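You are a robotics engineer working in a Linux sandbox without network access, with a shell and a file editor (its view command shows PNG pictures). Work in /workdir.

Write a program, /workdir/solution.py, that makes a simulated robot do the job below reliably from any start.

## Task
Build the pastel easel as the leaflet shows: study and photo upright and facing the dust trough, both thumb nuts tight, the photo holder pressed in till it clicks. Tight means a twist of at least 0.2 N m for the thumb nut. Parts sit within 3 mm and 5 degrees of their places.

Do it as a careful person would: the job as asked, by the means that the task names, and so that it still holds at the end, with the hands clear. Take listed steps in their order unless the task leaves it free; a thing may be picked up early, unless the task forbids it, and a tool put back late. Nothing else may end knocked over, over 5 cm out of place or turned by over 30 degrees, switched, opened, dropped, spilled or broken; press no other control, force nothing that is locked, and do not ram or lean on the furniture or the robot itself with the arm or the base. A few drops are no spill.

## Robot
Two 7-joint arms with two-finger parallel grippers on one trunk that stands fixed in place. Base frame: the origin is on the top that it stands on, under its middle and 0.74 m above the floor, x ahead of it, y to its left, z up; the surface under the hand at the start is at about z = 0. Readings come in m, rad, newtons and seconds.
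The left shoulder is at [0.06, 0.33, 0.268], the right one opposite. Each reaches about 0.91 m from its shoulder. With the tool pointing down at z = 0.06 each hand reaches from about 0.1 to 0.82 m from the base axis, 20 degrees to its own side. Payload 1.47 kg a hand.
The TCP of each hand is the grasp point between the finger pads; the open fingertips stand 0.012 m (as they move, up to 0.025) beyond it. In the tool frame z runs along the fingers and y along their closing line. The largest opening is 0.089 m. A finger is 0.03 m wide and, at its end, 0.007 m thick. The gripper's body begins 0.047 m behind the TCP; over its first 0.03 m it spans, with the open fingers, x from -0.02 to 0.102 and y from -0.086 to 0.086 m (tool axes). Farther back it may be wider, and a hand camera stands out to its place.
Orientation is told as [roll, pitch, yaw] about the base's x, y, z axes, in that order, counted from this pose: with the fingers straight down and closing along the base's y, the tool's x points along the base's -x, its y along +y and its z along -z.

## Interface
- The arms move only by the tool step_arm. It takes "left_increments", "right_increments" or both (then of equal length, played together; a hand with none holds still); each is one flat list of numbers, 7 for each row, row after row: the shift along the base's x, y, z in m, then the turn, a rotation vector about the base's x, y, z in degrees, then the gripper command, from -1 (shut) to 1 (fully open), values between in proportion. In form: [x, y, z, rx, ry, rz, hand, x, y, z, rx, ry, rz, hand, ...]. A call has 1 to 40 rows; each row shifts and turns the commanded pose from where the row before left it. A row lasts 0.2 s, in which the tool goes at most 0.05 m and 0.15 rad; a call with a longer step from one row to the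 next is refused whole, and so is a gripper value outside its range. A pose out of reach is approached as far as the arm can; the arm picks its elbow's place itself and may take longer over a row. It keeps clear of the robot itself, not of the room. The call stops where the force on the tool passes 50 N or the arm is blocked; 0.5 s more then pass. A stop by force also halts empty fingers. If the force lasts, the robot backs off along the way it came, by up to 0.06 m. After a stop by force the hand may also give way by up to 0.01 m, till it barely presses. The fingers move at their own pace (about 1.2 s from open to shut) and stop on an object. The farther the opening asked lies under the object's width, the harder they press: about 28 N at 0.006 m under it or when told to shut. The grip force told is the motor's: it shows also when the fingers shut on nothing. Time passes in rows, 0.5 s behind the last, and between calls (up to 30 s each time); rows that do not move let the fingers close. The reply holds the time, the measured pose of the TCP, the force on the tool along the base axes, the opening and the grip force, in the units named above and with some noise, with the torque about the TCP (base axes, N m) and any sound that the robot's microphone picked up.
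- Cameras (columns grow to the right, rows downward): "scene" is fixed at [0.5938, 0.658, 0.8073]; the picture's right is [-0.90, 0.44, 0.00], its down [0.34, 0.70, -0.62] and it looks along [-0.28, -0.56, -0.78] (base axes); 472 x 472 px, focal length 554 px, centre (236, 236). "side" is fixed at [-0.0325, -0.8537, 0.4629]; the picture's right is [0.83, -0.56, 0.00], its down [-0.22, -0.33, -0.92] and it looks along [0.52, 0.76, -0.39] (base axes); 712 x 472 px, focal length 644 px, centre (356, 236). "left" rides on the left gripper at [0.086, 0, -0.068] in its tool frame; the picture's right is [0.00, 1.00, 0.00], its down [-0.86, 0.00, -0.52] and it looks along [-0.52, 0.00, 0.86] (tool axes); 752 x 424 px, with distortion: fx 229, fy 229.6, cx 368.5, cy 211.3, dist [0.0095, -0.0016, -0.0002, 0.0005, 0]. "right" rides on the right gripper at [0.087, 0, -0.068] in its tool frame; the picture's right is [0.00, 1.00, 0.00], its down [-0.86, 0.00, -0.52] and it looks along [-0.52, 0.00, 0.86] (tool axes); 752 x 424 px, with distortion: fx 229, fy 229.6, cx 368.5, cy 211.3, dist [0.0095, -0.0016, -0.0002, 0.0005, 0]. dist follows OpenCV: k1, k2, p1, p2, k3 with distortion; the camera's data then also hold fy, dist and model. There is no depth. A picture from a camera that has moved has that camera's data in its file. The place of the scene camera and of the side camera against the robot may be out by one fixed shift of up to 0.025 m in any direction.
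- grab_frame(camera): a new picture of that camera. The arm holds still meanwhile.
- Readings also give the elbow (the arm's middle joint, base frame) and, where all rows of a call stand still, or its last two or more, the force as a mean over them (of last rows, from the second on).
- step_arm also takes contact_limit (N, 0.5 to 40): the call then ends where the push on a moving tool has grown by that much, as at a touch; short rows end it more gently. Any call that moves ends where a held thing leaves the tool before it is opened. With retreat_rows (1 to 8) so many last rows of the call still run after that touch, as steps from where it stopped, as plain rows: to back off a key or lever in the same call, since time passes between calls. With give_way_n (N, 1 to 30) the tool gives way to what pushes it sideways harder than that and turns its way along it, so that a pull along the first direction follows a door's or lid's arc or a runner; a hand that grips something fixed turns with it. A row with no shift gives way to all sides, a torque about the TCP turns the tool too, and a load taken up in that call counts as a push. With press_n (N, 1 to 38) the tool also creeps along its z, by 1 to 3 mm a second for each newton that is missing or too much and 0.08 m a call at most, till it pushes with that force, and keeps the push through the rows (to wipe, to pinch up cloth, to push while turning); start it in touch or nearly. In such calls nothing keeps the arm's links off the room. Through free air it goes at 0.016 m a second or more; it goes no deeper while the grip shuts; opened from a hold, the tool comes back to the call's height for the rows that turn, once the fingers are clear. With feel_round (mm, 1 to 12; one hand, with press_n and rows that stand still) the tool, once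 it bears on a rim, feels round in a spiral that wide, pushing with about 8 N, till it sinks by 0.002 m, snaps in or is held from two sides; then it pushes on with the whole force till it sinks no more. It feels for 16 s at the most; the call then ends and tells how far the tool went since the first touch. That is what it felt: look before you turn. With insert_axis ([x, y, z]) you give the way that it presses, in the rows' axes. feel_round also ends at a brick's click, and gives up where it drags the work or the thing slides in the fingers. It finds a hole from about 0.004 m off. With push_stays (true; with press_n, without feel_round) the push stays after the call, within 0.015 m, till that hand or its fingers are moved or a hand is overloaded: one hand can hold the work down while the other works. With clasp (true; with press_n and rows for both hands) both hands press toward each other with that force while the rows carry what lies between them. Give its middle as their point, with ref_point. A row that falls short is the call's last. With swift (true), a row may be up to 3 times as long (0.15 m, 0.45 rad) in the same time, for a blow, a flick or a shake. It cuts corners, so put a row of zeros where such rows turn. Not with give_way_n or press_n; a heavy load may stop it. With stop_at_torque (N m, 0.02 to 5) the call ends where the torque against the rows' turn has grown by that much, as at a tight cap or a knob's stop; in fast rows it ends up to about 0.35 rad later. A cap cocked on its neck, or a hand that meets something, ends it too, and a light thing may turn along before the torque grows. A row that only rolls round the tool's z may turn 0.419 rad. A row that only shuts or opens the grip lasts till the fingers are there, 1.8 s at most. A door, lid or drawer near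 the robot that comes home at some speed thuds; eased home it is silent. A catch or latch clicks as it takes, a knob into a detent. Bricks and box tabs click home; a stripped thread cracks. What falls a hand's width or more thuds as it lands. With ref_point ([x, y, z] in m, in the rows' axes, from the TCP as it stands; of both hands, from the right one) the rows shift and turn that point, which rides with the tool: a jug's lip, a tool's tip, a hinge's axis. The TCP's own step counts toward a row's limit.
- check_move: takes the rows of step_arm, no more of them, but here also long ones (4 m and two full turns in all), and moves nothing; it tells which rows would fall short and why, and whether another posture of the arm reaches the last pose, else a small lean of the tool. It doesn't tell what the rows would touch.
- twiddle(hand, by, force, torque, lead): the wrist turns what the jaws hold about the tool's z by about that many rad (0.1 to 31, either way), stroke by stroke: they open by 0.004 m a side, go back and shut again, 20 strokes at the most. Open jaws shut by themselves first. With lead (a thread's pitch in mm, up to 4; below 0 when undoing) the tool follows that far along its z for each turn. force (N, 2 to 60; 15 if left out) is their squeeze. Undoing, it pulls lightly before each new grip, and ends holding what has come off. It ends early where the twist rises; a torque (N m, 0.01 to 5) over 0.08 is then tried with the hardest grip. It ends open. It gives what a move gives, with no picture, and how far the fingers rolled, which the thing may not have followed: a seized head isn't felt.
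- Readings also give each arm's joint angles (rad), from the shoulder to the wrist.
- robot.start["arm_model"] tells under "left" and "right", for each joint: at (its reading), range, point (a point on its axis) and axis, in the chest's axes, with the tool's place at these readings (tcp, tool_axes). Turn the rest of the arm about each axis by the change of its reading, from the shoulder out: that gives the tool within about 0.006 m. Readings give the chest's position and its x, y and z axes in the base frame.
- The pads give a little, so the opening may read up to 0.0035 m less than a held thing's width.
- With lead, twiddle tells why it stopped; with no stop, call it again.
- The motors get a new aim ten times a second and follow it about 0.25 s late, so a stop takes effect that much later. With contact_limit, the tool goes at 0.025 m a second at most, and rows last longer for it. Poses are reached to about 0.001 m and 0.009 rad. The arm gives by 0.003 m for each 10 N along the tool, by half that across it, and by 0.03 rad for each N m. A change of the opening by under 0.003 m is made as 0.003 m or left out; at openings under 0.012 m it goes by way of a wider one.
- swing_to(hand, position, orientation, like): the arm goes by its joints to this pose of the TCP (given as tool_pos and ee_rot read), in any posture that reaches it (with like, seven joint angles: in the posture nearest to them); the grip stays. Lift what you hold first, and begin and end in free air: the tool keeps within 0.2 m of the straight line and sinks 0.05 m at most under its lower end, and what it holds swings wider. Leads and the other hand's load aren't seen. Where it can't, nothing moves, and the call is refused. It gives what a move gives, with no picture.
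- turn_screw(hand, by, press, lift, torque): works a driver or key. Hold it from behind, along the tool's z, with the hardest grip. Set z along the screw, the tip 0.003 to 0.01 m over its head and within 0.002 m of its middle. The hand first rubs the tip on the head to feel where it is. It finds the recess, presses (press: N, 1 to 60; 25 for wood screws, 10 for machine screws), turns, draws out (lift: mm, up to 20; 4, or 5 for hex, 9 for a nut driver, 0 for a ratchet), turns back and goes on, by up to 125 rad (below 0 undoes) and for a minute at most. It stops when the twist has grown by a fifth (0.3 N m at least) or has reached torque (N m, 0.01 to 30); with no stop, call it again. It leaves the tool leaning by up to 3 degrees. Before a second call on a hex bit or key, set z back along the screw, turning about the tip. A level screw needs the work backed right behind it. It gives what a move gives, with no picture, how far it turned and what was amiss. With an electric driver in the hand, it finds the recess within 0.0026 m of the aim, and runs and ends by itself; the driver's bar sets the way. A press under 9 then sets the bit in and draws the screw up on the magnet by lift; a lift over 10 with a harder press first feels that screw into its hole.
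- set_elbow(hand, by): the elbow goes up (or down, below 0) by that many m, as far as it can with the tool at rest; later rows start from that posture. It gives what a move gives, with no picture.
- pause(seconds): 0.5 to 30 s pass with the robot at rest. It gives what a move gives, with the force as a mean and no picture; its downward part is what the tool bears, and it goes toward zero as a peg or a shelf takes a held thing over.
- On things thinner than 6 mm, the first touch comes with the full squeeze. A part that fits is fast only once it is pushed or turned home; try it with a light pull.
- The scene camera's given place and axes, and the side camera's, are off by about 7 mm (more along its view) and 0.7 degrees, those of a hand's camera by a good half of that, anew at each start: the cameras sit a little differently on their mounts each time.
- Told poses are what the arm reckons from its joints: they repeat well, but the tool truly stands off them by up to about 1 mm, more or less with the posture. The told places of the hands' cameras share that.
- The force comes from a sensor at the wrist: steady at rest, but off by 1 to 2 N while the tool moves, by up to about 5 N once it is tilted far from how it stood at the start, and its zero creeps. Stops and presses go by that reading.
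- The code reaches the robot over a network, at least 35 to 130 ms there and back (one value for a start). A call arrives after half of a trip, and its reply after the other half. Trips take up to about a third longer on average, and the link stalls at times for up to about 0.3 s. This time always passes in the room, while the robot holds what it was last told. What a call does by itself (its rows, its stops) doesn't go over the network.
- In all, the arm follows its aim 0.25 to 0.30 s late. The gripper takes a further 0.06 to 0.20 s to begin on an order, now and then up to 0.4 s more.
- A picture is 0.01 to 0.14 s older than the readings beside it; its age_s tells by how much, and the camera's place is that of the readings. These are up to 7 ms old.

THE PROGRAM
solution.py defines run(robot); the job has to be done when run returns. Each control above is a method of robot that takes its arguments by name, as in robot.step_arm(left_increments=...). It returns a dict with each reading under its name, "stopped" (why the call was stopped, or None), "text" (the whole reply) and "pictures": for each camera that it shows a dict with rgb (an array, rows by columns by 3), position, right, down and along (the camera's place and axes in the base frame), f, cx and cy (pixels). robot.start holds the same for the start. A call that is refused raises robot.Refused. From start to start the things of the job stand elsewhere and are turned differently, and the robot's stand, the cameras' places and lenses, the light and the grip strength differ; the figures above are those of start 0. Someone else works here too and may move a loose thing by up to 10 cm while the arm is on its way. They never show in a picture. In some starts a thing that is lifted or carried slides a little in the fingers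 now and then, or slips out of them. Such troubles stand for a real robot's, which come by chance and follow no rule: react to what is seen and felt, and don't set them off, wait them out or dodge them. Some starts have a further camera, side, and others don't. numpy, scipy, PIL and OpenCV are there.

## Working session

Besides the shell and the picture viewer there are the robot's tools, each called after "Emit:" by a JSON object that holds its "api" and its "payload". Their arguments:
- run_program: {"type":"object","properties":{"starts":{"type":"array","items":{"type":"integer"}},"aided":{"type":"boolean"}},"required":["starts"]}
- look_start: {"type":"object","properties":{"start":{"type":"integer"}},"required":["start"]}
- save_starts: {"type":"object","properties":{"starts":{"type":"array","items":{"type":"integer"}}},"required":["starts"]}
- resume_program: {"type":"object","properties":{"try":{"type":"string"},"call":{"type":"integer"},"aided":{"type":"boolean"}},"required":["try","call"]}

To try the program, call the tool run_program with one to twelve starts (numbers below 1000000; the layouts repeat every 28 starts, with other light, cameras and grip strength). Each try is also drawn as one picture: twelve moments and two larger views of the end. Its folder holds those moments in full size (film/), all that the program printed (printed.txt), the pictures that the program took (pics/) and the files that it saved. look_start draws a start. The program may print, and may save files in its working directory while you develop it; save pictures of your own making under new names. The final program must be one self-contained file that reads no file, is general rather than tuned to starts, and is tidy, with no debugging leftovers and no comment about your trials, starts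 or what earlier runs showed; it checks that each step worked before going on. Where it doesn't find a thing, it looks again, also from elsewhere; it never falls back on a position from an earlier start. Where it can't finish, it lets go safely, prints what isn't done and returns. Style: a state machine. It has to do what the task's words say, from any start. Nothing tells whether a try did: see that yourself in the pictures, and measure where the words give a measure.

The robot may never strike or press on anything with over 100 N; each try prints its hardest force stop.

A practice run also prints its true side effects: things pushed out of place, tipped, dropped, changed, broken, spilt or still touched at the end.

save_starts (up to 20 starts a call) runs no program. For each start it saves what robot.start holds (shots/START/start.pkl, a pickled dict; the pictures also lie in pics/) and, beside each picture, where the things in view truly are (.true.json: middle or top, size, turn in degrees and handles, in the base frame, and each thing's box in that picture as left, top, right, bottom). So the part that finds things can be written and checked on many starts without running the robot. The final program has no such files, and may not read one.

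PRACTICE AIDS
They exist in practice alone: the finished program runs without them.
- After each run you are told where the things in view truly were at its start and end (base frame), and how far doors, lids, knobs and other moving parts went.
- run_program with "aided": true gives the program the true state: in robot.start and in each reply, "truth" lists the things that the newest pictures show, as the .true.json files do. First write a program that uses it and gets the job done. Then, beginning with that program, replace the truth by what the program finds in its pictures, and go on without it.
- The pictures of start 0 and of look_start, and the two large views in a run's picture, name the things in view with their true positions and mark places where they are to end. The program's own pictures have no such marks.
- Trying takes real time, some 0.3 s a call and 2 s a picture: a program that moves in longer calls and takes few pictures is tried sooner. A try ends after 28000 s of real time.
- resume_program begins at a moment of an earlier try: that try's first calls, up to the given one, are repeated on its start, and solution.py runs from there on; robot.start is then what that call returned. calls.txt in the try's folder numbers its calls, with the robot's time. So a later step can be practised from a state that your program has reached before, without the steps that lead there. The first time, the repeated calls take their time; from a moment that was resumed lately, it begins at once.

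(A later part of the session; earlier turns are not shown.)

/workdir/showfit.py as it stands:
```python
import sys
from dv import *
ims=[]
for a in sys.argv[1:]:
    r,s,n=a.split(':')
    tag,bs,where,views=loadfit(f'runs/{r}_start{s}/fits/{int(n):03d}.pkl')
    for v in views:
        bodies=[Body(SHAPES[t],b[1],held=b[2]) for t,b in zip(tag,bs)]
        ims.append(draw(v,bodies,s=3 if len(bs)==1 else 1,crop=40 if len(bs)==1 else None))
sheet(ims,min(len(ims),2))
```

```bash
cd /workdir && awk '/== PLAN post 2/{p=1} p' runs/027_start52/log.txt | cut -c1-170 | head -60
```

```text
[200] == PLAN post 2 call 121
[200] plan post 2 0.2 left 0 1
[200] == APPROACH post 2 call 121
[208]   fit 18 
       post 2  sup 0.86 n 210 [0.89 0.83] off [ 0.6  0.7  0.3 -0.1 -0.1  0.1] err [0.  0.8 0.3] yaw 0.2 tilt 0.3/0
[208] == GRASP post 2 call 127
[215] shut 0.028 [-0.2  0.   0.3] 27.6
[217] == AIM post 2 call 133
[217]    STOPPED stopped in row 21 (left hand): the held thing left the tool; the commanded pose is now the measured one
[221] SETBACK AIM the post 2 has left the fingers
[221] == RECOVER post 2 call 135
[225] == SEARCH post 2 call 137
[236]   found post 2 fit 19 sup 0.72 seen True [209.4  61.5  41.7] [-11.05 -88.19  38.16] err [-2.1 -0.8 -1.3] yaw 11.2 tilt 88.2/88
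[236]   fit 19 
       post 2  sup 0.72 n 447 [0.6  0.8  0.75] off [-1.3 -1.6  3.7 -1.5  1.   0.4] err [-2.1 -0.8 -1.3] yaw 11.2 tilt 88.2/88
[236] == PLAN post 2 call 146
[236] UNWIND [ 0.871 -0.597  0.276  2.379  0.162  1.344  1.927]
[250]    unwound [ 0.    -0.442  0.     1.822  0.     1.761  0.002]
[250] SETBACK PLAN there is no way to hold the post 2
[250] == RECOVER post 2 call 149
[253] == SEARCH post 2 call 151
[269]   found post 2 fit 20 sup 0.74 seen True [210.5  61.8  42.5] [-26.99 -87.98  54.1 ] err [-1.7 -0.9 -0.4] yaw 27.1 tilt 88.2/88
[269]   fit 20 
       post 2  sup 0.74 n 542 [0.8  0.63 0.79] off [ 1.  -0.5  0.9 -0.6  0.1  0. ] err [-1.7 -0.9 -0.4] yaw 27.1 tilt 88.2/88
[269] == PLAN post 2 call 160
[277] UNWIND [ 1.288 -0.553  0.066  2.368  0.037  1.323  2.053]
[284]    unwound [ 0.    -0.44   0.002  1.82  -0.002  1.761  0.   ]
[284] SETBACK PLAN there is no way to hold the post 2
[284] == RECOVER post 2 call 164
[288] == SEARCH post 2 call 166
[303]   found post 2 fit 21 sup 0.72 seen True [211.4  62.5  42.3] [-17.75 -88.04  44.95] err [-1.4 -0.5 -0.5] yaw 17.9 tilt 88.1/88
[303]   fit 21 
       post 2  sup 0.72 n 525 [0.83 0.76 0.57] off [ 1.  -0.5 -0.1  0.3 -0.1  0.1] err [-1.4 -0.5 -0.5] yaw 17.9 tilt 88.1/88
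[303] == PLAN post 2 call 175
[312] UNWIND [ 1.23  -0.557  0.112  2.37   0.059  1.321  2.035]
[318]    unwound [-0.003 -0.44   0.002  1.82   0.     1.761 -0.003]
[318] SETBACK PLAN there is no way to hold the post 2
[318] == RECOVER post 2 call 179
[322] == SEARCH post 2 call 181
[337]   found post 2 fit 22 sup 0.74 seen True [212.6  62.9  42.3] [-23.47 -87.93  50.8 ] err [-1.7 -1.2 -0.5] yaw 23.8 tilt 88.1/88
[337]   fit 22 
       post 2  sup 0.74 n 540 [0.61 0.79 0.82] off [ 1.  -0.7 -0.  -0.2  0.1  0.1] err [-1.7 -1.2 -0.5] yaw 23.8 tilt 88.1/88
[337] == PLAN post 2 call 190
[346] UNWIND [ 1.361 -0.553  0.002  2.37   0.003  1.319  2.094]
[352]    unwound [ 0.002 -0.438  0.     1.819 -0.002  1.763 -0.002]
[352] SETBACK PLAN there is no way to hold the post 2
[352] == RECOVER post 2 call 194
[356] == SEARCH post 2 call 196
[372]   found post 2 fit 23 sup 0.75 seen True [213.5  63.   42.5] [-31.01 -88.1   58.29] err [-1.7 -1.  -0.7] yaw 31.3 tilt 88.4/88
[372]   fit 23 
       post 2  sup 0.75 n 544 [0.82 0.81 0.61] off [ 0.7 -0.6 -0.2 -0.2 -0.2 -0. ] err [-1.7 -1.  -0.7] yaw 31.3 tilt 88.4/88
[372] == PLAN post 2 call 205
[380] UNWIND [ 1.21  -0.559  0.124  2.37   0.066  1.323  2.033]
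[387]    unwound [ 0.    -0.44  -0.002  1.819  0.002  1.763 -0.002]
[387] SETBACK PLAN there is no way to hold the post 2
[387] == RECOVER post 2 call 209
[391] == SEARCH post 2 call 211
[406]   found post 2 fit 24 sup 0.75 seen True [214.4  64.   41.9] [-18.69 -88.05  46.01] err [-1.7 -1.  -0.9] yaw 19.0 tilt 88.2/88
[406]   fit 24 
       post 2  sup 0.75 n 538 [0.82 0.82 0.62] off [ 1.3 -0.3 -0.2  0.4  0.   0. ] err [-1.7 -1.  -0.9] yaw 19.0 tilt 88.2/88
```

View /workdir/runs/027_start52/film.png

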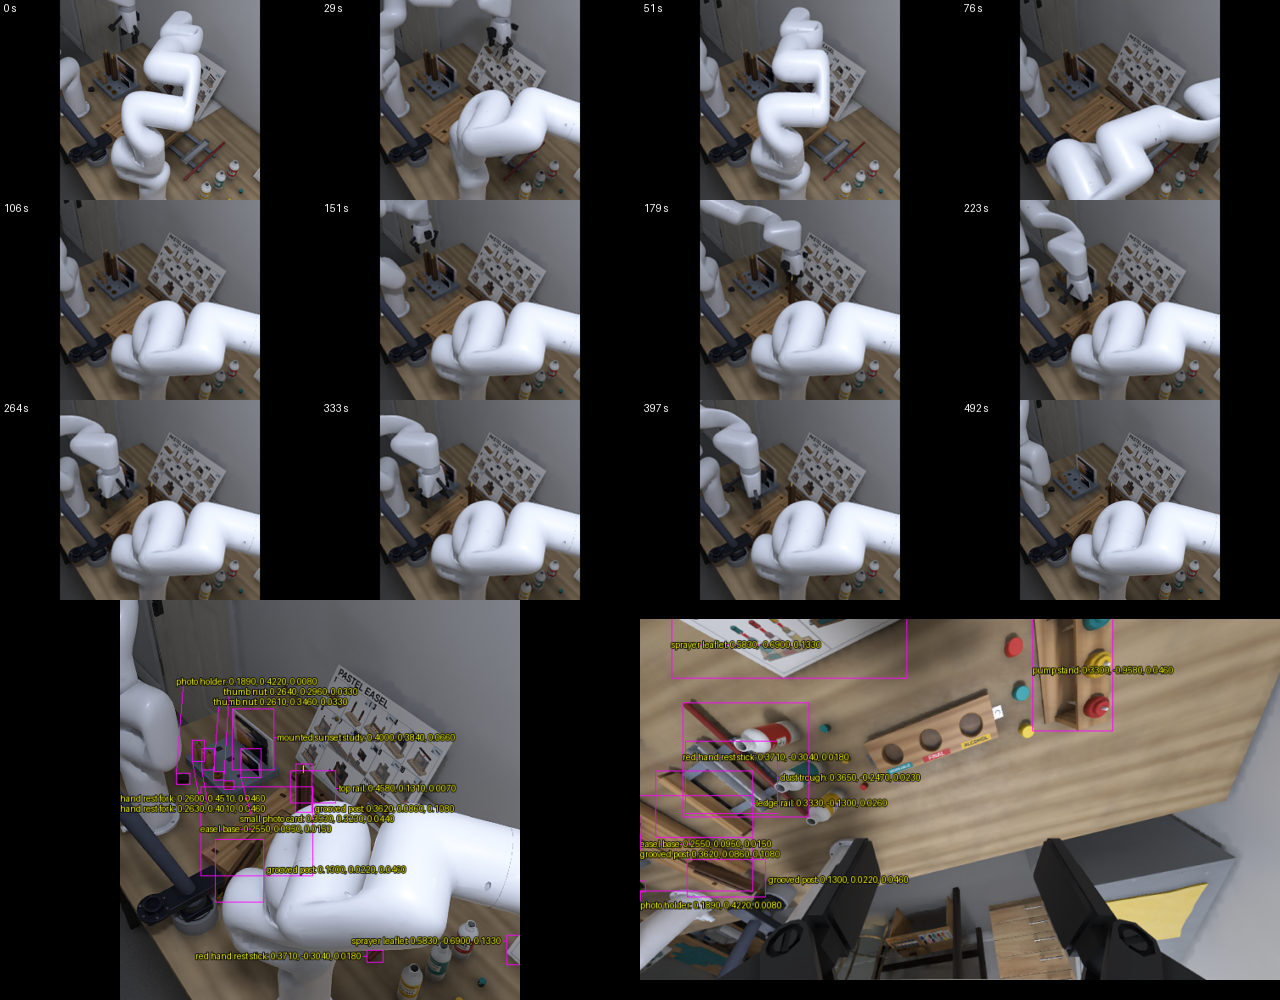

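```bash
cd /workdir && grep -H "left the tool\|left the fingers" runs/01[5-9]_start*/log.txt runs/02[0-7]_start*/log.txt | sed 's/runs.//; s/.log.txt//; s/the commanded.*//; s/STOPPED stopped in//' | cut -c1-110; ls -d runs/01[5-8]_start* runs/02[0127]_start* | wc -l; grep -B12 -A6 "passed its limit" runs/027_start36/log.txt | cut -c1-150
```

```text
015_start26:[66]     row 5 (left hand): the held thing left the tool; 
015_start26:[68] SETBACK AIM the post 1 has left the fingers
018_start5:[490]     row 5 (left hand): the held thing left the tool; 
018_start5:[492] SETBACK AIM the photo has left the fingers
020_start17:[1094] SETBACK GRASP the trough has left the fingers
020_start17:[1130] SETBACK GRASP the trough has left the fingers
020_start19:[886]     row 9 (left hand): the held thing left the tool; 
020_start19:[888] SETBACK AIM the holder has left the fingers
020_start24:[261]     row 7 (right hand): the held thing left the tool; 
020_start24:[263] SETBACK AIM the ledge has left the fingers
021_start25:[906]     row 3 (left hand): the held thing left the tool; 
021_start25:[908] SETBACK AIM the holder has left the fingers
022_start2:[886]     row 4 (left hand): the held thing left the tool; 
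022_start2:[887] SETBACK GAUGE the nut 2 has left the fingers
022_start2:[933]     row 5 (left hand): the held thing left the tool; 
022_start2:[934] SETBACK GAUGE the nut 2 has left the fingers
022_start6:[680] SETBACK GRASP the nut 2 has left the fingers
027_start52:[217]     row 21 (left hand): the held thing left the tool; 
027_start52:[221] SETBACK AIM the post 2 has left the fingers
79
[896]    press [0.5 0.1 8. ] [ 0.4 -0.2 -0.3]
[897]    press [-0.4  0.2  5.9] [ 0.3 -0.1  0.4]
[898]    press [ 0.3 -0.4  6.1] [-0.7  0.2  2.6]
[899]    press [ 0.3 -0.6  6.1] [-0.7  0.6  7.2]
[900]    press [ 0.5 -0.8  6.1] [-0.5  0.3 10.5]
[902]    press [-0.  -0.2  5.7] [-0.8  0.6 13.5]
[903]    press [ 0.4 -0.3  5.6] [-1.3  0.5 15.1]
[904]    press [ 0.6 -0.6  4.9] [-1.1  0.7 17.5]
[905]    press [ 0.2 -0.2  4.5] [-1.3  1.1 21. ]
[906]    press [ 0.3 -0.1  4.4] [-1.1  1.5 23.3]
[908]    press [ 0.8 -0.6  4.2] [-1.1  1.6 25.9]
[908]    HEARD ['heard: snap']
[908]    STOPPED stopped in row 3 (left hand): the force on the tool passed its limit at 50 N (the readings are from after the stop); the commanded po
[910] CLICKED True
[910] == CHECK holder call 396
[916]   fit 66 
       base    sup 0.89 n 146  off [-1.2 -0.6 -0.7 -0.1  0.1 -0.4] err [ 1.  -0.9 -0.6] yaw -0.5 tilt 0.1/0 
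       post 1  sup 0.90 n  44  off [ 0.1 -0.1 -0.   0.2  0.   1.1] err [ 0.5 -0.2 -0.8] yaw 3.3 tilt 0.3/0 
       post 2  sup 0.80 n  63  off [-0.  -0.1 -0.  -0.2  0.1 -0.2] err [ 0.7 -0.5 -0.6] yaw -2.3 tilt 0.4/0 
```

```bash
cd /workdir && grep -A14 "left the tool" runs/018_start5/log.txt | cut -c1-170; echo; grep -A16 "left the tool" runs/020_start24/log.txt | cut -c1-170; echo; grep -B6 -A10 "left the tool" runs/015_start26/log.txt | cut -c1-170; cat runs/027_start52/calls.txt | sed -n '132,138p' | cut -c1-200
```

```text
[490]    STOPPED stopped in row 5 (left hand): the held thing left the tool; the commanded pose is now the measured one
[492] SETBACK AIM the photo has left the fingers
[492] == RECOVER photo call 288
[495] == SEARCH photo call 290
[510]   fit 41
[510] SEEN small photo card [0.375, 0.175, 0.044] -99.0 1 expected (np.float64(0.3672254953084799), np.float64(0.13578649461200812), np.float64(0.10633085146384255))
[510] == PLAN photo call 299
[510] plan photo 0.37 left 0 0
[510] == APPROACH photo call 299
[519]   fit 42 
       photo   sup 0.84 n 114 off [-0.1 -0.6  0.2  0.8  0.1 -0.4] err [0.1 0.6 0.2] yaw -0.4 tilt 0.8/1
[519] == GRASP photo call 305
[527] shut 0.0019 [ 0.3  0.2 -0.2] 24.3
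[529] == AIM photo call 311
[537]    slide [-0.8  1.6  1. ] gain 0.00 of 0.57 

[261]    STOPPED stopped in row 7 (right hand): the held thing left the tool; the commanded pose is now the measured one
[263] SETBACK AIM the ledge has left the fingers
[263] == RECOVER ledge call 157
[266] == SEARCH ledge call 159
[282]   found ledge fit 26 sup 0.69 seen True [318.5 -41.9  -5.6] [-0.16  0.23  6.82] err [-0.9  1.  -5.6] yaw -0.2 tilt 0.3/0
[282]   fit 26 
       ledge   sup 0.69 n 380 [0.66 0.63 0.79] off [  1.2  -2.1 -14.   -0.2  -4.8   0.2] err [-0.9  1.  -5.6] yaw -0.2 tilt 0.3/0
[282] == PLAN ledge call 168
[282] plan ledge 1.35 right 1 1
[282] == APPROACH ledge call 168
[289]   fit 27 
       ledge   sup 0.83 n 181 [0.8  0.89] off [-0.4  0.5  1.3  1.5 -0.3  0.2] err [ 0.3  1.6 -4.3] yaw 0.1 tilt 1.4/0
[289] == GRASP ledge call 174
[296] shut 0.022 [ 0.4 -0.2 -0.1] 27.0
[298] == AIM ledge call 180
[303]    slide [ 1.6  0.8 -2. ] gain 0.01 of 0.39 
[303]   fit 28 

[58]   fit 3 
       post 1  sup 0.87 n 211 off [ 0.4 -0.6  0.2  0.1 -0.1  1.1] err [-0.5  0.1  0.2] yaw 1.1 tilt 0.1/0
[58] == GRASP post 1 call 31
[64] shut 0.028 [0.  0.2 0.2] 27.8
[66] lift None 0.028 [ 0.2  0.  -0.9]
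[66] == AIM post 1 call 37
[66]    STOPPED stopped in row 5 (left hand): the held thing left the tool; the commanded pose is now the measured one
[68] SETBACK AIM the post 1 has left the fingers
[68] == RECOVER post 1 call 39
132 214.6 s step_arm
133 216.6 s step_arm
134 216.7 s check_move
135 221.4 s step_arm
136 222.8 s step_arm
137 225.0 s step_arm
138 225.1 s check_move
```

```bash
cd /workdir && cat src/d_find.py && sed -n '/^class Shape/,$p' src/a_geom.py
```

```text
# ---------------------------------------------------------------- seeing: finding shapes on the table

WORKPLACE = np.array([(0.04, -0.72), (0.66, 0.72)])
TALLEST = 0.28
LIGHT_WOOD, DARK_WOOD, BLUE_GREY = (0.08, -0.1, 0.15), (0.08, 0.07, -0.35), (-0.21, 0.31, 0.1)
TONES = {BASE: LIGHT_WOOD, LEDGE: LIGHT_WOOD, FORK: LIGHT_WOOD, RAIL: DARK_WOOD, POST: DARK_WOOD, STAND: BLUE_GREY,
         REST: BLUE_GREY, TROUGH: (-0.17, 0.23, 0.7), STICK: (0.5, 0.2, -0.2), HOLDER: (-0.17, 0.25, -0.8), NUT: (0.1, -0.75, -0.1)}


def tone(rgb):
    """Colours as logarithms: of red to green, of blue to green, and of the brightness."""
    rgb = np.maximum(rgb, 2)
    return np.log(np.stack([rgb[..., 0] / rgb[..., 1], rgb[..., 2] / rgb[..., 1], rgb.mean(-1)], -1))


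def likeness(shape, tones):
    """How well tones, taken against the table's, suit a shape's colour: from 0 to 1."""
    own = np.array(TONES.get(shape, (0, 0, 0)), np.float32)
    spread = np.float32([0.04, 0.05, 0.3] + 0.2 * np.abs(own) if shape in TONES else [np.inf] * 3)
    return np.exp(-0.5 * (((tones - own) / spread) ** 2).sum(-1))


def lattice(corners, pitch, height):
    """The middles of the squares that tile a level rectangle, as rows (x) and columns (y) of points."""
    x, y = (lo + pitch * (np.arange(round((hi - lo) / pitch)) + 0.5) for lo, hi in np.transpose(corners))
    return np.stack(np.broadcast_arrays(x[:, None], y, height), -1)


def table_tones(views):
    """The tone in which each camera shows the table."""
    points, colours = lattice([(0.12, -0.55), (0.52, 0.55)], 0.008, 0.0).reshape(-1, 3), {}
    for view in views:
        colours.setdefault(view.mount, []).append(view.sample(view.project(points)[None])[0][view.shows(points)])
    return {mount: tone(np.median(np.concatenate(seen), 0)) for mount, seen in colours.items()}


def lying(shape, attitude, floor):
    """The pose of a shape that rests, turned by an attitude, on a floor; its middle is over the origin."""
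    x, y, _ = apply(attitude, shape.middle)
    return shift(-x, -y, floor - apply(attitude, shape.coarse)[:, 2].min()) @ attitude


def stencil(shape, where, pitch):
    """A picture of a lying shape from above, with its upper edges in two channels and its face in a third,
    and the height of those edges."""
    half = int(shape.radius / pitch) + 2
    eye = apply(inv(where), 5 * Z)
    rows = shape.outline(eye)
    points, along = apply(where, rows[:, 0]), rows[:, 1] @ where[:3, :3].T
    keep = (np.abs(along[:, 2]) < 0.5) & (points[:, 2] > apply(where, shape.middle)[2] - MM)
    keep &= ~shape.hides(rows[:, 0], eye, -0.02 * MM)
    picture = np.zeros((2 * half + 1, 2 * half + 1, 3), np.float32)
    np.add.at(picture[..., :2], tuple((points[keep, :2].T / pitch).round().astype(int) + half), -doubled(along[keep]) / keep.sum())
    ground = lattice(np.outer((-1, 1), (1, 1)) * (half + 0.5) * pitch, pitch, -MM).reshape(-1, 3)
    face = shape.hides(apply(inv(where), ground), eye, -MM).reshape(picture.shape[:2])
    picture[..., 2] = face / face.sum()
    return picture, np.median(points[keep, 2])


class Chart:
    """A stretch of the table as seen from above, pieced together from pictures, without what known bodies hide."""

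    def __init__(self, views, known, tables, corners=WORKPLACE, pitch=2.5 * MM):
        self.views, self.known, self.tables, self.pitch = views, known, tables, pitch
        size = np.ceil((corners[1] - corners[0]) / (4 * pitch)) * 4 * pitch
        self.corners = np.array([corners[0], corners[0] + size])
        self.layers = {}

    def layer(self, height):
        """The grain and the tones of whatever lies at a height."""
        step = round(height / (2 * self.pitch))
        if step not in self.layers:
            points = lattice(self.corners, 4 * self.pitch, 2 * self.pitch * step)
            total, weights = 0, 1e-3
            for view in self.views:
                near = (0.4 / np.linalg.norm(points - view.camera[:3, 3], axis=-1)) ** 6
                shown = view.shows(points.reshape(-1, 3), self.known).reshape(near.shape)
                maps = cv2.resize(np.dstack([view.project(points), near * shown]).astype(np.float32), None, fx=4, fy=4)
                colours = view.sample(maps[..., :2])
                seen = np.dstack([grain(colours) * np.float32([-1, 1]), tone(colours) - self.tables[view.mount]])
                total, weights = total + seen * maps[..., 2:], weights + maps[..., 2:]
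            self.layers[step] = np.float32(total / weights)
        return self.layers[step]

    def vacant(self, height):
        """Where none of the known bodies is at a height."""
        points = lattice(self.corners, 2 * self.pitch, height)
        free = np.ones(points.shape[:2], np.float32)
        for body in self.known:
            free *= ~inside(apply(inv(body.pose), points), body.shape.hull)
        return cv2.resize(free, None, fx=2, fy=2)

    def matches(self, shape, where):
        """Likely places and headings for a shape that lies as at where, each with its score."""
        picture, height = stencil(shape, where, self.pitch)
        layer, free = self.layer(height), self.vacant(apply(where, shape.middle)[2])
        maps = layer[..., 0].copy(), layer[..., 1].copy(), likeness(shape, layer[..., 2:]) * free
        soft = cv2.GaussianBlur(picture, (0, 0), 2)
        halves = 1 if np.abs(soft - soft[::-1, ::-1]).sum() < 0.08 * np.abs(soft).sum() else 2
        for yaw in np.linspace(0, halves * math.pi, halves * 2 * max(6, round(0.55 * shape.radius / self.pitch)), endpoint=False):
            spin = cv2.getRotationMatrix2D((len(picture) // 2,) * 2, yaw / DEG, 1)
            turned = cv2.warpAffine(picture, spin, picture.shape[:2]) @ np.float32(turn(Z, -2 * yaw)[:3, :3])
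            a, b, colour = (cv2.filter2D(m, -1, turned[..., k], borderType=cv2.BORDER_CONSTANT) for k, m in enumerate(maps))
            scores = (a + b) * (0.03 + colour)
            for _ in range(2):
                i, j = np.unravel_index(scores.argmax(), scores.shape)
                yield scores[i, j], shift(*self.corners[0] + np.array([i + 0.5, j + 0.5]) * self.pitch) @ turn(Z, yaw) @ where
                cv2.circle(scores, (int(j), int(i)), 10, -1, -1)

    def candidates(self, shape, lyings, count=3):
        """The best few places for a shape that differ from each other."""
        matches = sorted((match for where in lyings for match in self.matches(shape, where)), key=lambda match: -match[0])
        best = []
        for score, place in matches:
            distinct = all(apart(place, other)[0] > 0.012 or apart(place, other)[1] > 25 * DEG for other in best)
            if distinct and len(best) < count and score >= 0.5 * matches[0][0]:
                best.append(place)
        return best or [matches[0][1]]


def nearest_views(views, point, count=6):
    """The views that show a point from closest by."""
    return sorted(views, key=lambda view: norm(view.camera[:3, 3] - point) + 1 - view.shows(point[None])[0])[:count]


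def best_fit(groups, views, known, reaches=(4, 4, 3, 3, 2, 2)):
    """Fits each of some rival groups of named bodies to the views, and returns the one that most speaks for."""
    for group in groups:
        first = next(iter(group.values()))
        fit(list(group.values()), nearest_views(views, apply(first.prior, first.shape.middle)), known, reaches)
    return max(groups, key=lambda group: sum(body.evidence.sum() for body in group.values()))


def see_through(view, table, known):
    """For each pixel: whether it shows the bare table, and whether one of the known bodies."""
    off = tone(cv2.GaussianBlur(view.rgb, (0, 0), 1.5)) - table
    bare = np.uint8((np.hypot(off[..., 0], off[..., 1]) < 0.15) & (np.abs(off[..., 2] + 0.2) < 0.9))
    screened = np.zeros_like(bare)
    for body in known:
        for box in body.shape.hull:
            corners = apply(inv(view.camera) @ body.pose, wire(box + [[-5 * MM], [5 * MM]], 1.0))
            if corners[:, 2].min() > 0.05:
                cv2.fillConvexPoly(screened, cv2.convexHull(view.pixels(corners).round().astype(np.int32)), 1)
    _, labels, stats, _ = cv2.connectedComponentsWithStats(cv2.morphologyEx(bare | screened, cv2.MORPH_OPEN, np.ones((5, 5))))
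    return np.dstack([bare * (1 - screened) * (stats[labels, cv2.CC_STAT_AREA] > 4000), screened])


def clutter_heights(views, known, tables, ground):
    """For points on the table's plane: how high unknown things may stand there, and whether the table is bare.
    Space that the table or a known body is seen through is free, and so is the space high over bare table."""
    heights = np.arange(0, TALLEST, 0.02)[:, None, None]
    points = ground + heights[..., None] * Z
    through, looks = np.zeros(points.shape[:-1] + (2,)), np.zeros(ground.shape[:-1])
    for view in views:
        uv = np.float32(view.project(points)).reshape(-1, ground.shape[1], 2)
        seen = cv2.remap(see_through(view, tables[view.mount], known), uv, None, cv2.INTER_NEAREST).reshape(through.shape)
        through += seen * ((points - view.camera[:3, 3]) @ view.camera[:3, 2:3] > 0.02)
        looks += view.shows(ground.reshape(-1, 3)).reshape(looks.shape)
    bare = (through[0, ..., 0] + 1.5) / (np.maximum(looks - through[0, ..., 1], 0) + 1.5)
    solid = ~through.any(-1) & np.where(heights < TALLEST / 2, minimum_filter(bare, 5) < 0.8, bare < 0.6)
    before_robot = ground[:, 0, 0] > 0.19
    on_table = np.percentile(bare[before_robot & (ground[:, 0, 0] < 0.5)], 75, axis=0) > 0.8
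    solid &= before_robot[:, None] & minimum_filter(on_table, 11)
    return maximum_filter((solid * (heights + 0.01)).max(0), 3), (bare > 0.8) & (looks > 2) & on_table
class Shape:
    """A rigid thing made of blocks, less holes, plus rods (axis, from, to, radius in mm) on its own axes."""

    def __init__(self, blocks=(), holes=(), rods=(), seen=True):
        self.blocks, self.holes = list(blocks), list(holes)
        self.rods = [(axis, a * MM, b * MM, r * MM) for axis, a, b, r in rods]
        self.hull = list(self.blocks)
        for axis, a, b, r in self.rods:
            box = np.array([[-r] * 3, [r] * 3])
            box[:, axis] = a, b
            self.hull.append(box)
        self.lo = np.min([b[0] for b in self.hull], 0)
        self.hi = np.max([b[1] for b in self.hull], 0)
        self.middle = (self.lo + self.hi) / 2
        self.radius = norm(self.hi - self.middle)
        self.wire = np.concatenate([wire(box, 4 * MM) for box in self.hull])
        self.coarse = np.concatenate([wire(box, 20 * MM) for box in self.hull])
        self.bulk = np.concatenate([grid(box, 15 * MM) for box in self.hull])
        rows = []
        if seen:
            rows += [row for box in self.blocks for row in self._box_edges(box, False)]
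            rows += [row for box in self.holes for row in self._box_edges(box, True)]
            rows += [row for rod in self.rods for row in self._rims(*rod)]
        self.edges = np.array(rows).reshape(-1, 5, 3)

    def _box_edges(self, box, is_hole):
        """Samples of the box's edges that are ridges of the whole solid, each as: point, tangent,
        the ways across the two faces that meet there, and the way to the darker side (or zero)."""
        size = box[1] - box[0]
        for k, (i, j) in enumerate(((1, 2), (0, 2), (0, 1))):
            count = int(np.clip(size[k] / (2.0 * MM), 1, 6 + size[k] / (9 * MM)))
            ei, ej = np.eye(3)[i], np.eye(3)[j]
            for si, sj, t in itertools.product((0, 1), (0, 1), range(count)):
                p = np.empty(3)
                p[i], p[j] = box[si, i], box[sj, j]
                p[k] = box[0, k] + size[k] * (t + 0.9) / (count + 0.8)
                corners = np.array([a * ei + b * ej for a in (-1, 1) for b in (-1, 1)])
                probes = p + 0.05 * MM * corners
                solid = inside(probes, self.blocks) & ~inside(probes, self.holes)
                if solid.sum() == 1:
                    way = corners[solid][0]
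                    dark = np.zeros(3)
                    if is_hole:
                        dark = (1 - 2 * si) * ei * (way[i] != 1 - 2 * si) + (1 - 2 * sj) * ej * (way[j] != 1 - 2 * sj)
                    yield p, np.eye(3)[k], ei * way[i] * size[i], ej * way[j] * size[j], dark

    def _rims(self, axis, a, b, r):
        e, u, v = np.roll(np.eye(3), -axis, 0)
        count = int(np.clip(r / (0.35 * MM), 8, 32))
        for (end, other), angle in itertools.product(((a, b), (b, a)), np.arange(count) * 2 * math.pi / count):
            out = u * math.cos(angle) + v * math.sin(angle)
            p = e * end + out * r
            if not self.holds(p + 0.05 * MM * (out + e * np.sign(end - other))):
                yield p, np.cross(e, out), -2 * r * out, e * (other - end), np.zeros(3)

    def holds(self, p):
        in_rod = any(a < p[axis] < b and norm(np.delete(p, axis)) < r for axis, a, b, r in self.rods)
        return in_rod or bool(inside(p, self.blocks))

    def outline(self, eye):
        """The edge samples, and the sides of the rods as seen from eye (own frame)."""
        rows = [self.edges]
        for axis, a, b, r in self.rods:
            e = np.eye(3)[axis]
            toward = eye * (1 - e)
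            c = min(r / max(norm(toward), 1e-6), 1.0)
            count = int(np.clip((b - a) / (2.0 * MM), 1, 6 + (b - a) / (9 * MM)))
            for side in (-1, 1):
                out = unit(toward) * c + side * np.cross(e, unit(toward)) * math.sqrt(1 - c * c)
                row = np.zeros((count, 5, 3))
                row[:, 0] = out * r + e * (a + (b - a) * (np.arange(count)[:, None] + 0.9) / (count + 0.8))
                row[:, 1] = e
                rows.append(row)
        return np.concatenate(rows)

    def hides(self, points, eye, grow):
        """Which points (own frame) the shape, grown by so much, hides from eye."""
        ray = eye - points
        ray = np.where(np.abs(ray) < 1e-9, 1e-9, ray)
        hidden = np.zeros(len(points), bool)
        for lo, hi in self.blocks:
            t0, t1 = (lo - grow - points) / ray, (hi + grow - points) / ray
            near, far = np.minimum(t0, t1).max(1), np.maximum(t0, t1).min(1)
            hidden |= (far > np.maximum(near, 0)) & (near < 1)
        for axis, a, b, r in self.rods:
            p, d = np.delete(points, axis, 1), np.delete(ray, axis, 1)
            dd, pd = (d * d).sum(1), (p * d).sum(1)
            root = np.sqrt(np.maximum(pd * pd - dd * ((p * p).sum(1) - (r + grow) ** 2), 0))
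            t0, t1 = (a - grow - points[:, axis]) / ray[:, axis], (b + grow - points[:, axis]) / ray[:, axis]
            near = np.maximum((-pd - root) / dd, np.minimum(t0, t1))
            far = np.minimum((-pd + root) / dd, np.maximum(t0, t1))
            hidden |= (far > np.maximum(near, 0)) & (near < 1)
        return hidden

    def distance(self, points):
        """Distance of points (own frame) from the shape's hull; below zero inside."""
        best = np.full(len(points), np.inf)
        for lo, hi in self.hull:
            d = np.maximum(lo - points, points - hi)
            best = np.minimum(best, np.linalg.norm(np.maximum(d, 0), axis=1) + np.minimum(d.max(1), 0))
        return best
```

```bash
cd /workdir && python showfit.py 027:52:20 && cat dv.py | head -60
```

```text
from easel import *
from vis import load,gam,up,sheet,rect
from devlib import rpy2R
NOM=shift(0.0867,0,-0.068)@turn(Y,-31.13*DEG)@turn(Z,90*DEG)
H3=True
def mkview(f,mounts,hand=None):
    d=load(f);pic=d['pic'];rd=d['read']
    if 'left_tool_pos' not in rd:
        v=View(pic,mounts[hand]);v.tool=v.told@inv(NOM);v.fingers=finger_shape(89);return v
    hand=hand or d['hand'] or min(('left','right'),key=lambda h:norm(np.array(rd[h+'_tool_pos'])-pic['position']))
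    return View(pic,mounts[hand],pose(rpy2R(rd[hand+'_ee_rot']),rd[hand+'_tool_pos']),rd[hand+'_finger_gap'])
def draw(view,bodies,others=(),s=2,crop=None,g=0.7):
    im=gam(up(view.rgb[:,:,::-1].astype(np.uint8),s),g)
    alluv=[]
    for b in bodies:
        p,n,dk=visible_edges(b,view,list(bodies)+list(others))
        if len(p)<3: continue
        uv=view.project(apply(b.world(view),p));alluv.append(uv)
        m,c=find_edges(view,uv,n,dk,2)
        for (u,v),mm,cc in zip(uv,m,c):
            col=(0,255,0) if abs(mm)<0.6 and cc>0.4 else (0,255,255) if cc>0.4 and abs(mm)<1.2 else (0,0,255)
            cv2.circle(im,(int(round(((u+.5)*s-.5)*16)),int(round(((v+.5)*s-.5)*16))),16,col,-1,cv2.LINE_AA,4)
    if crop and alluv:
        a=np.concatenate(alluv);lo=np.maximum((a.min(0)-crop)*s,0).astype(int);hi=((a.max(0)+crop)*s).astype(int)
        im=im[lo[1]:hi[1],lo[0]:hi[0]]
    return im[::-1,::-1]
def fmt(T): return f"{np.round(T[:3,3]*1000,1)} {np.round(Rotation.from_matrix(T[:3,:3]).as_euler('xyz',degrees=True),2)}"
def fo(o): return np.round(o/([MM]*3+[DEG]*3),2)
def tune(make,params,body,views,others=(),rounds=3):
    """least squares on shape params"""
    params=dict(params)
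    for it in range(rounds):
        body.shape=make(**params); 
        if body.spread is not None: fit([body],views,others,reaches=(3,2,2))
        A=[];b=[];W=[]
        for v in views:
            where=body.world(v);eye=apply(inv(where),v.camera[:3,3])
            p,n,dk=visible_edges(body,v,others)
            if len(p)<3: continue
            o0=body.shape.outline(eye)[:,0]
            idx=np.array([np.abs(o0-x).sum(1).argmin() for x in p])
            uv=v.project(apply(where,p));m,c=find_edges(v,uv,n,dk,3 if it==0 else 2)
            cols=[]
            for k in params:
                for e in (1e-3,-1e-3):
                    o1=make(**{**params,k:params[k]+e}).outline(eye)[:,0] if (k,e,id(v)) else None
                    if len(o1)==len(o0): break
                cols.append(((v.project(apply(where,o1[idx]))-uv)*n).sum(1)/e if len(o1)==len(o0) else np.zeros(len(p)))
            A.append(np.array(cols).T);b.append(m);W.append(c/(1+(m/0.8)**2))
        A=np.concatenate(A);b=np.concatenate(b);W=np.concatenate(W)
        H=A.T@(A*W[:,None])+np.eye(len(params))*0.1
        d=np.linalg.solve(H,A.T@(W*b))
        for k,x in zip(params,d): params[k]+=x
    body.shape=make(**params)
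    return {k:round(float(x),2) for k,x in params.items()}
def loadfit(f):
    tag,bs,where,vs=load(f)[:4]; views=[]
    for rgb,told,focal,centre,dist,off,tool,gap in vs:
        m=Freedom((5,5,5,.6,.6,.6));m.offset=off
        if H3 and int(f.split('runs/')[1][:3])<21: told=tool@NOM
```

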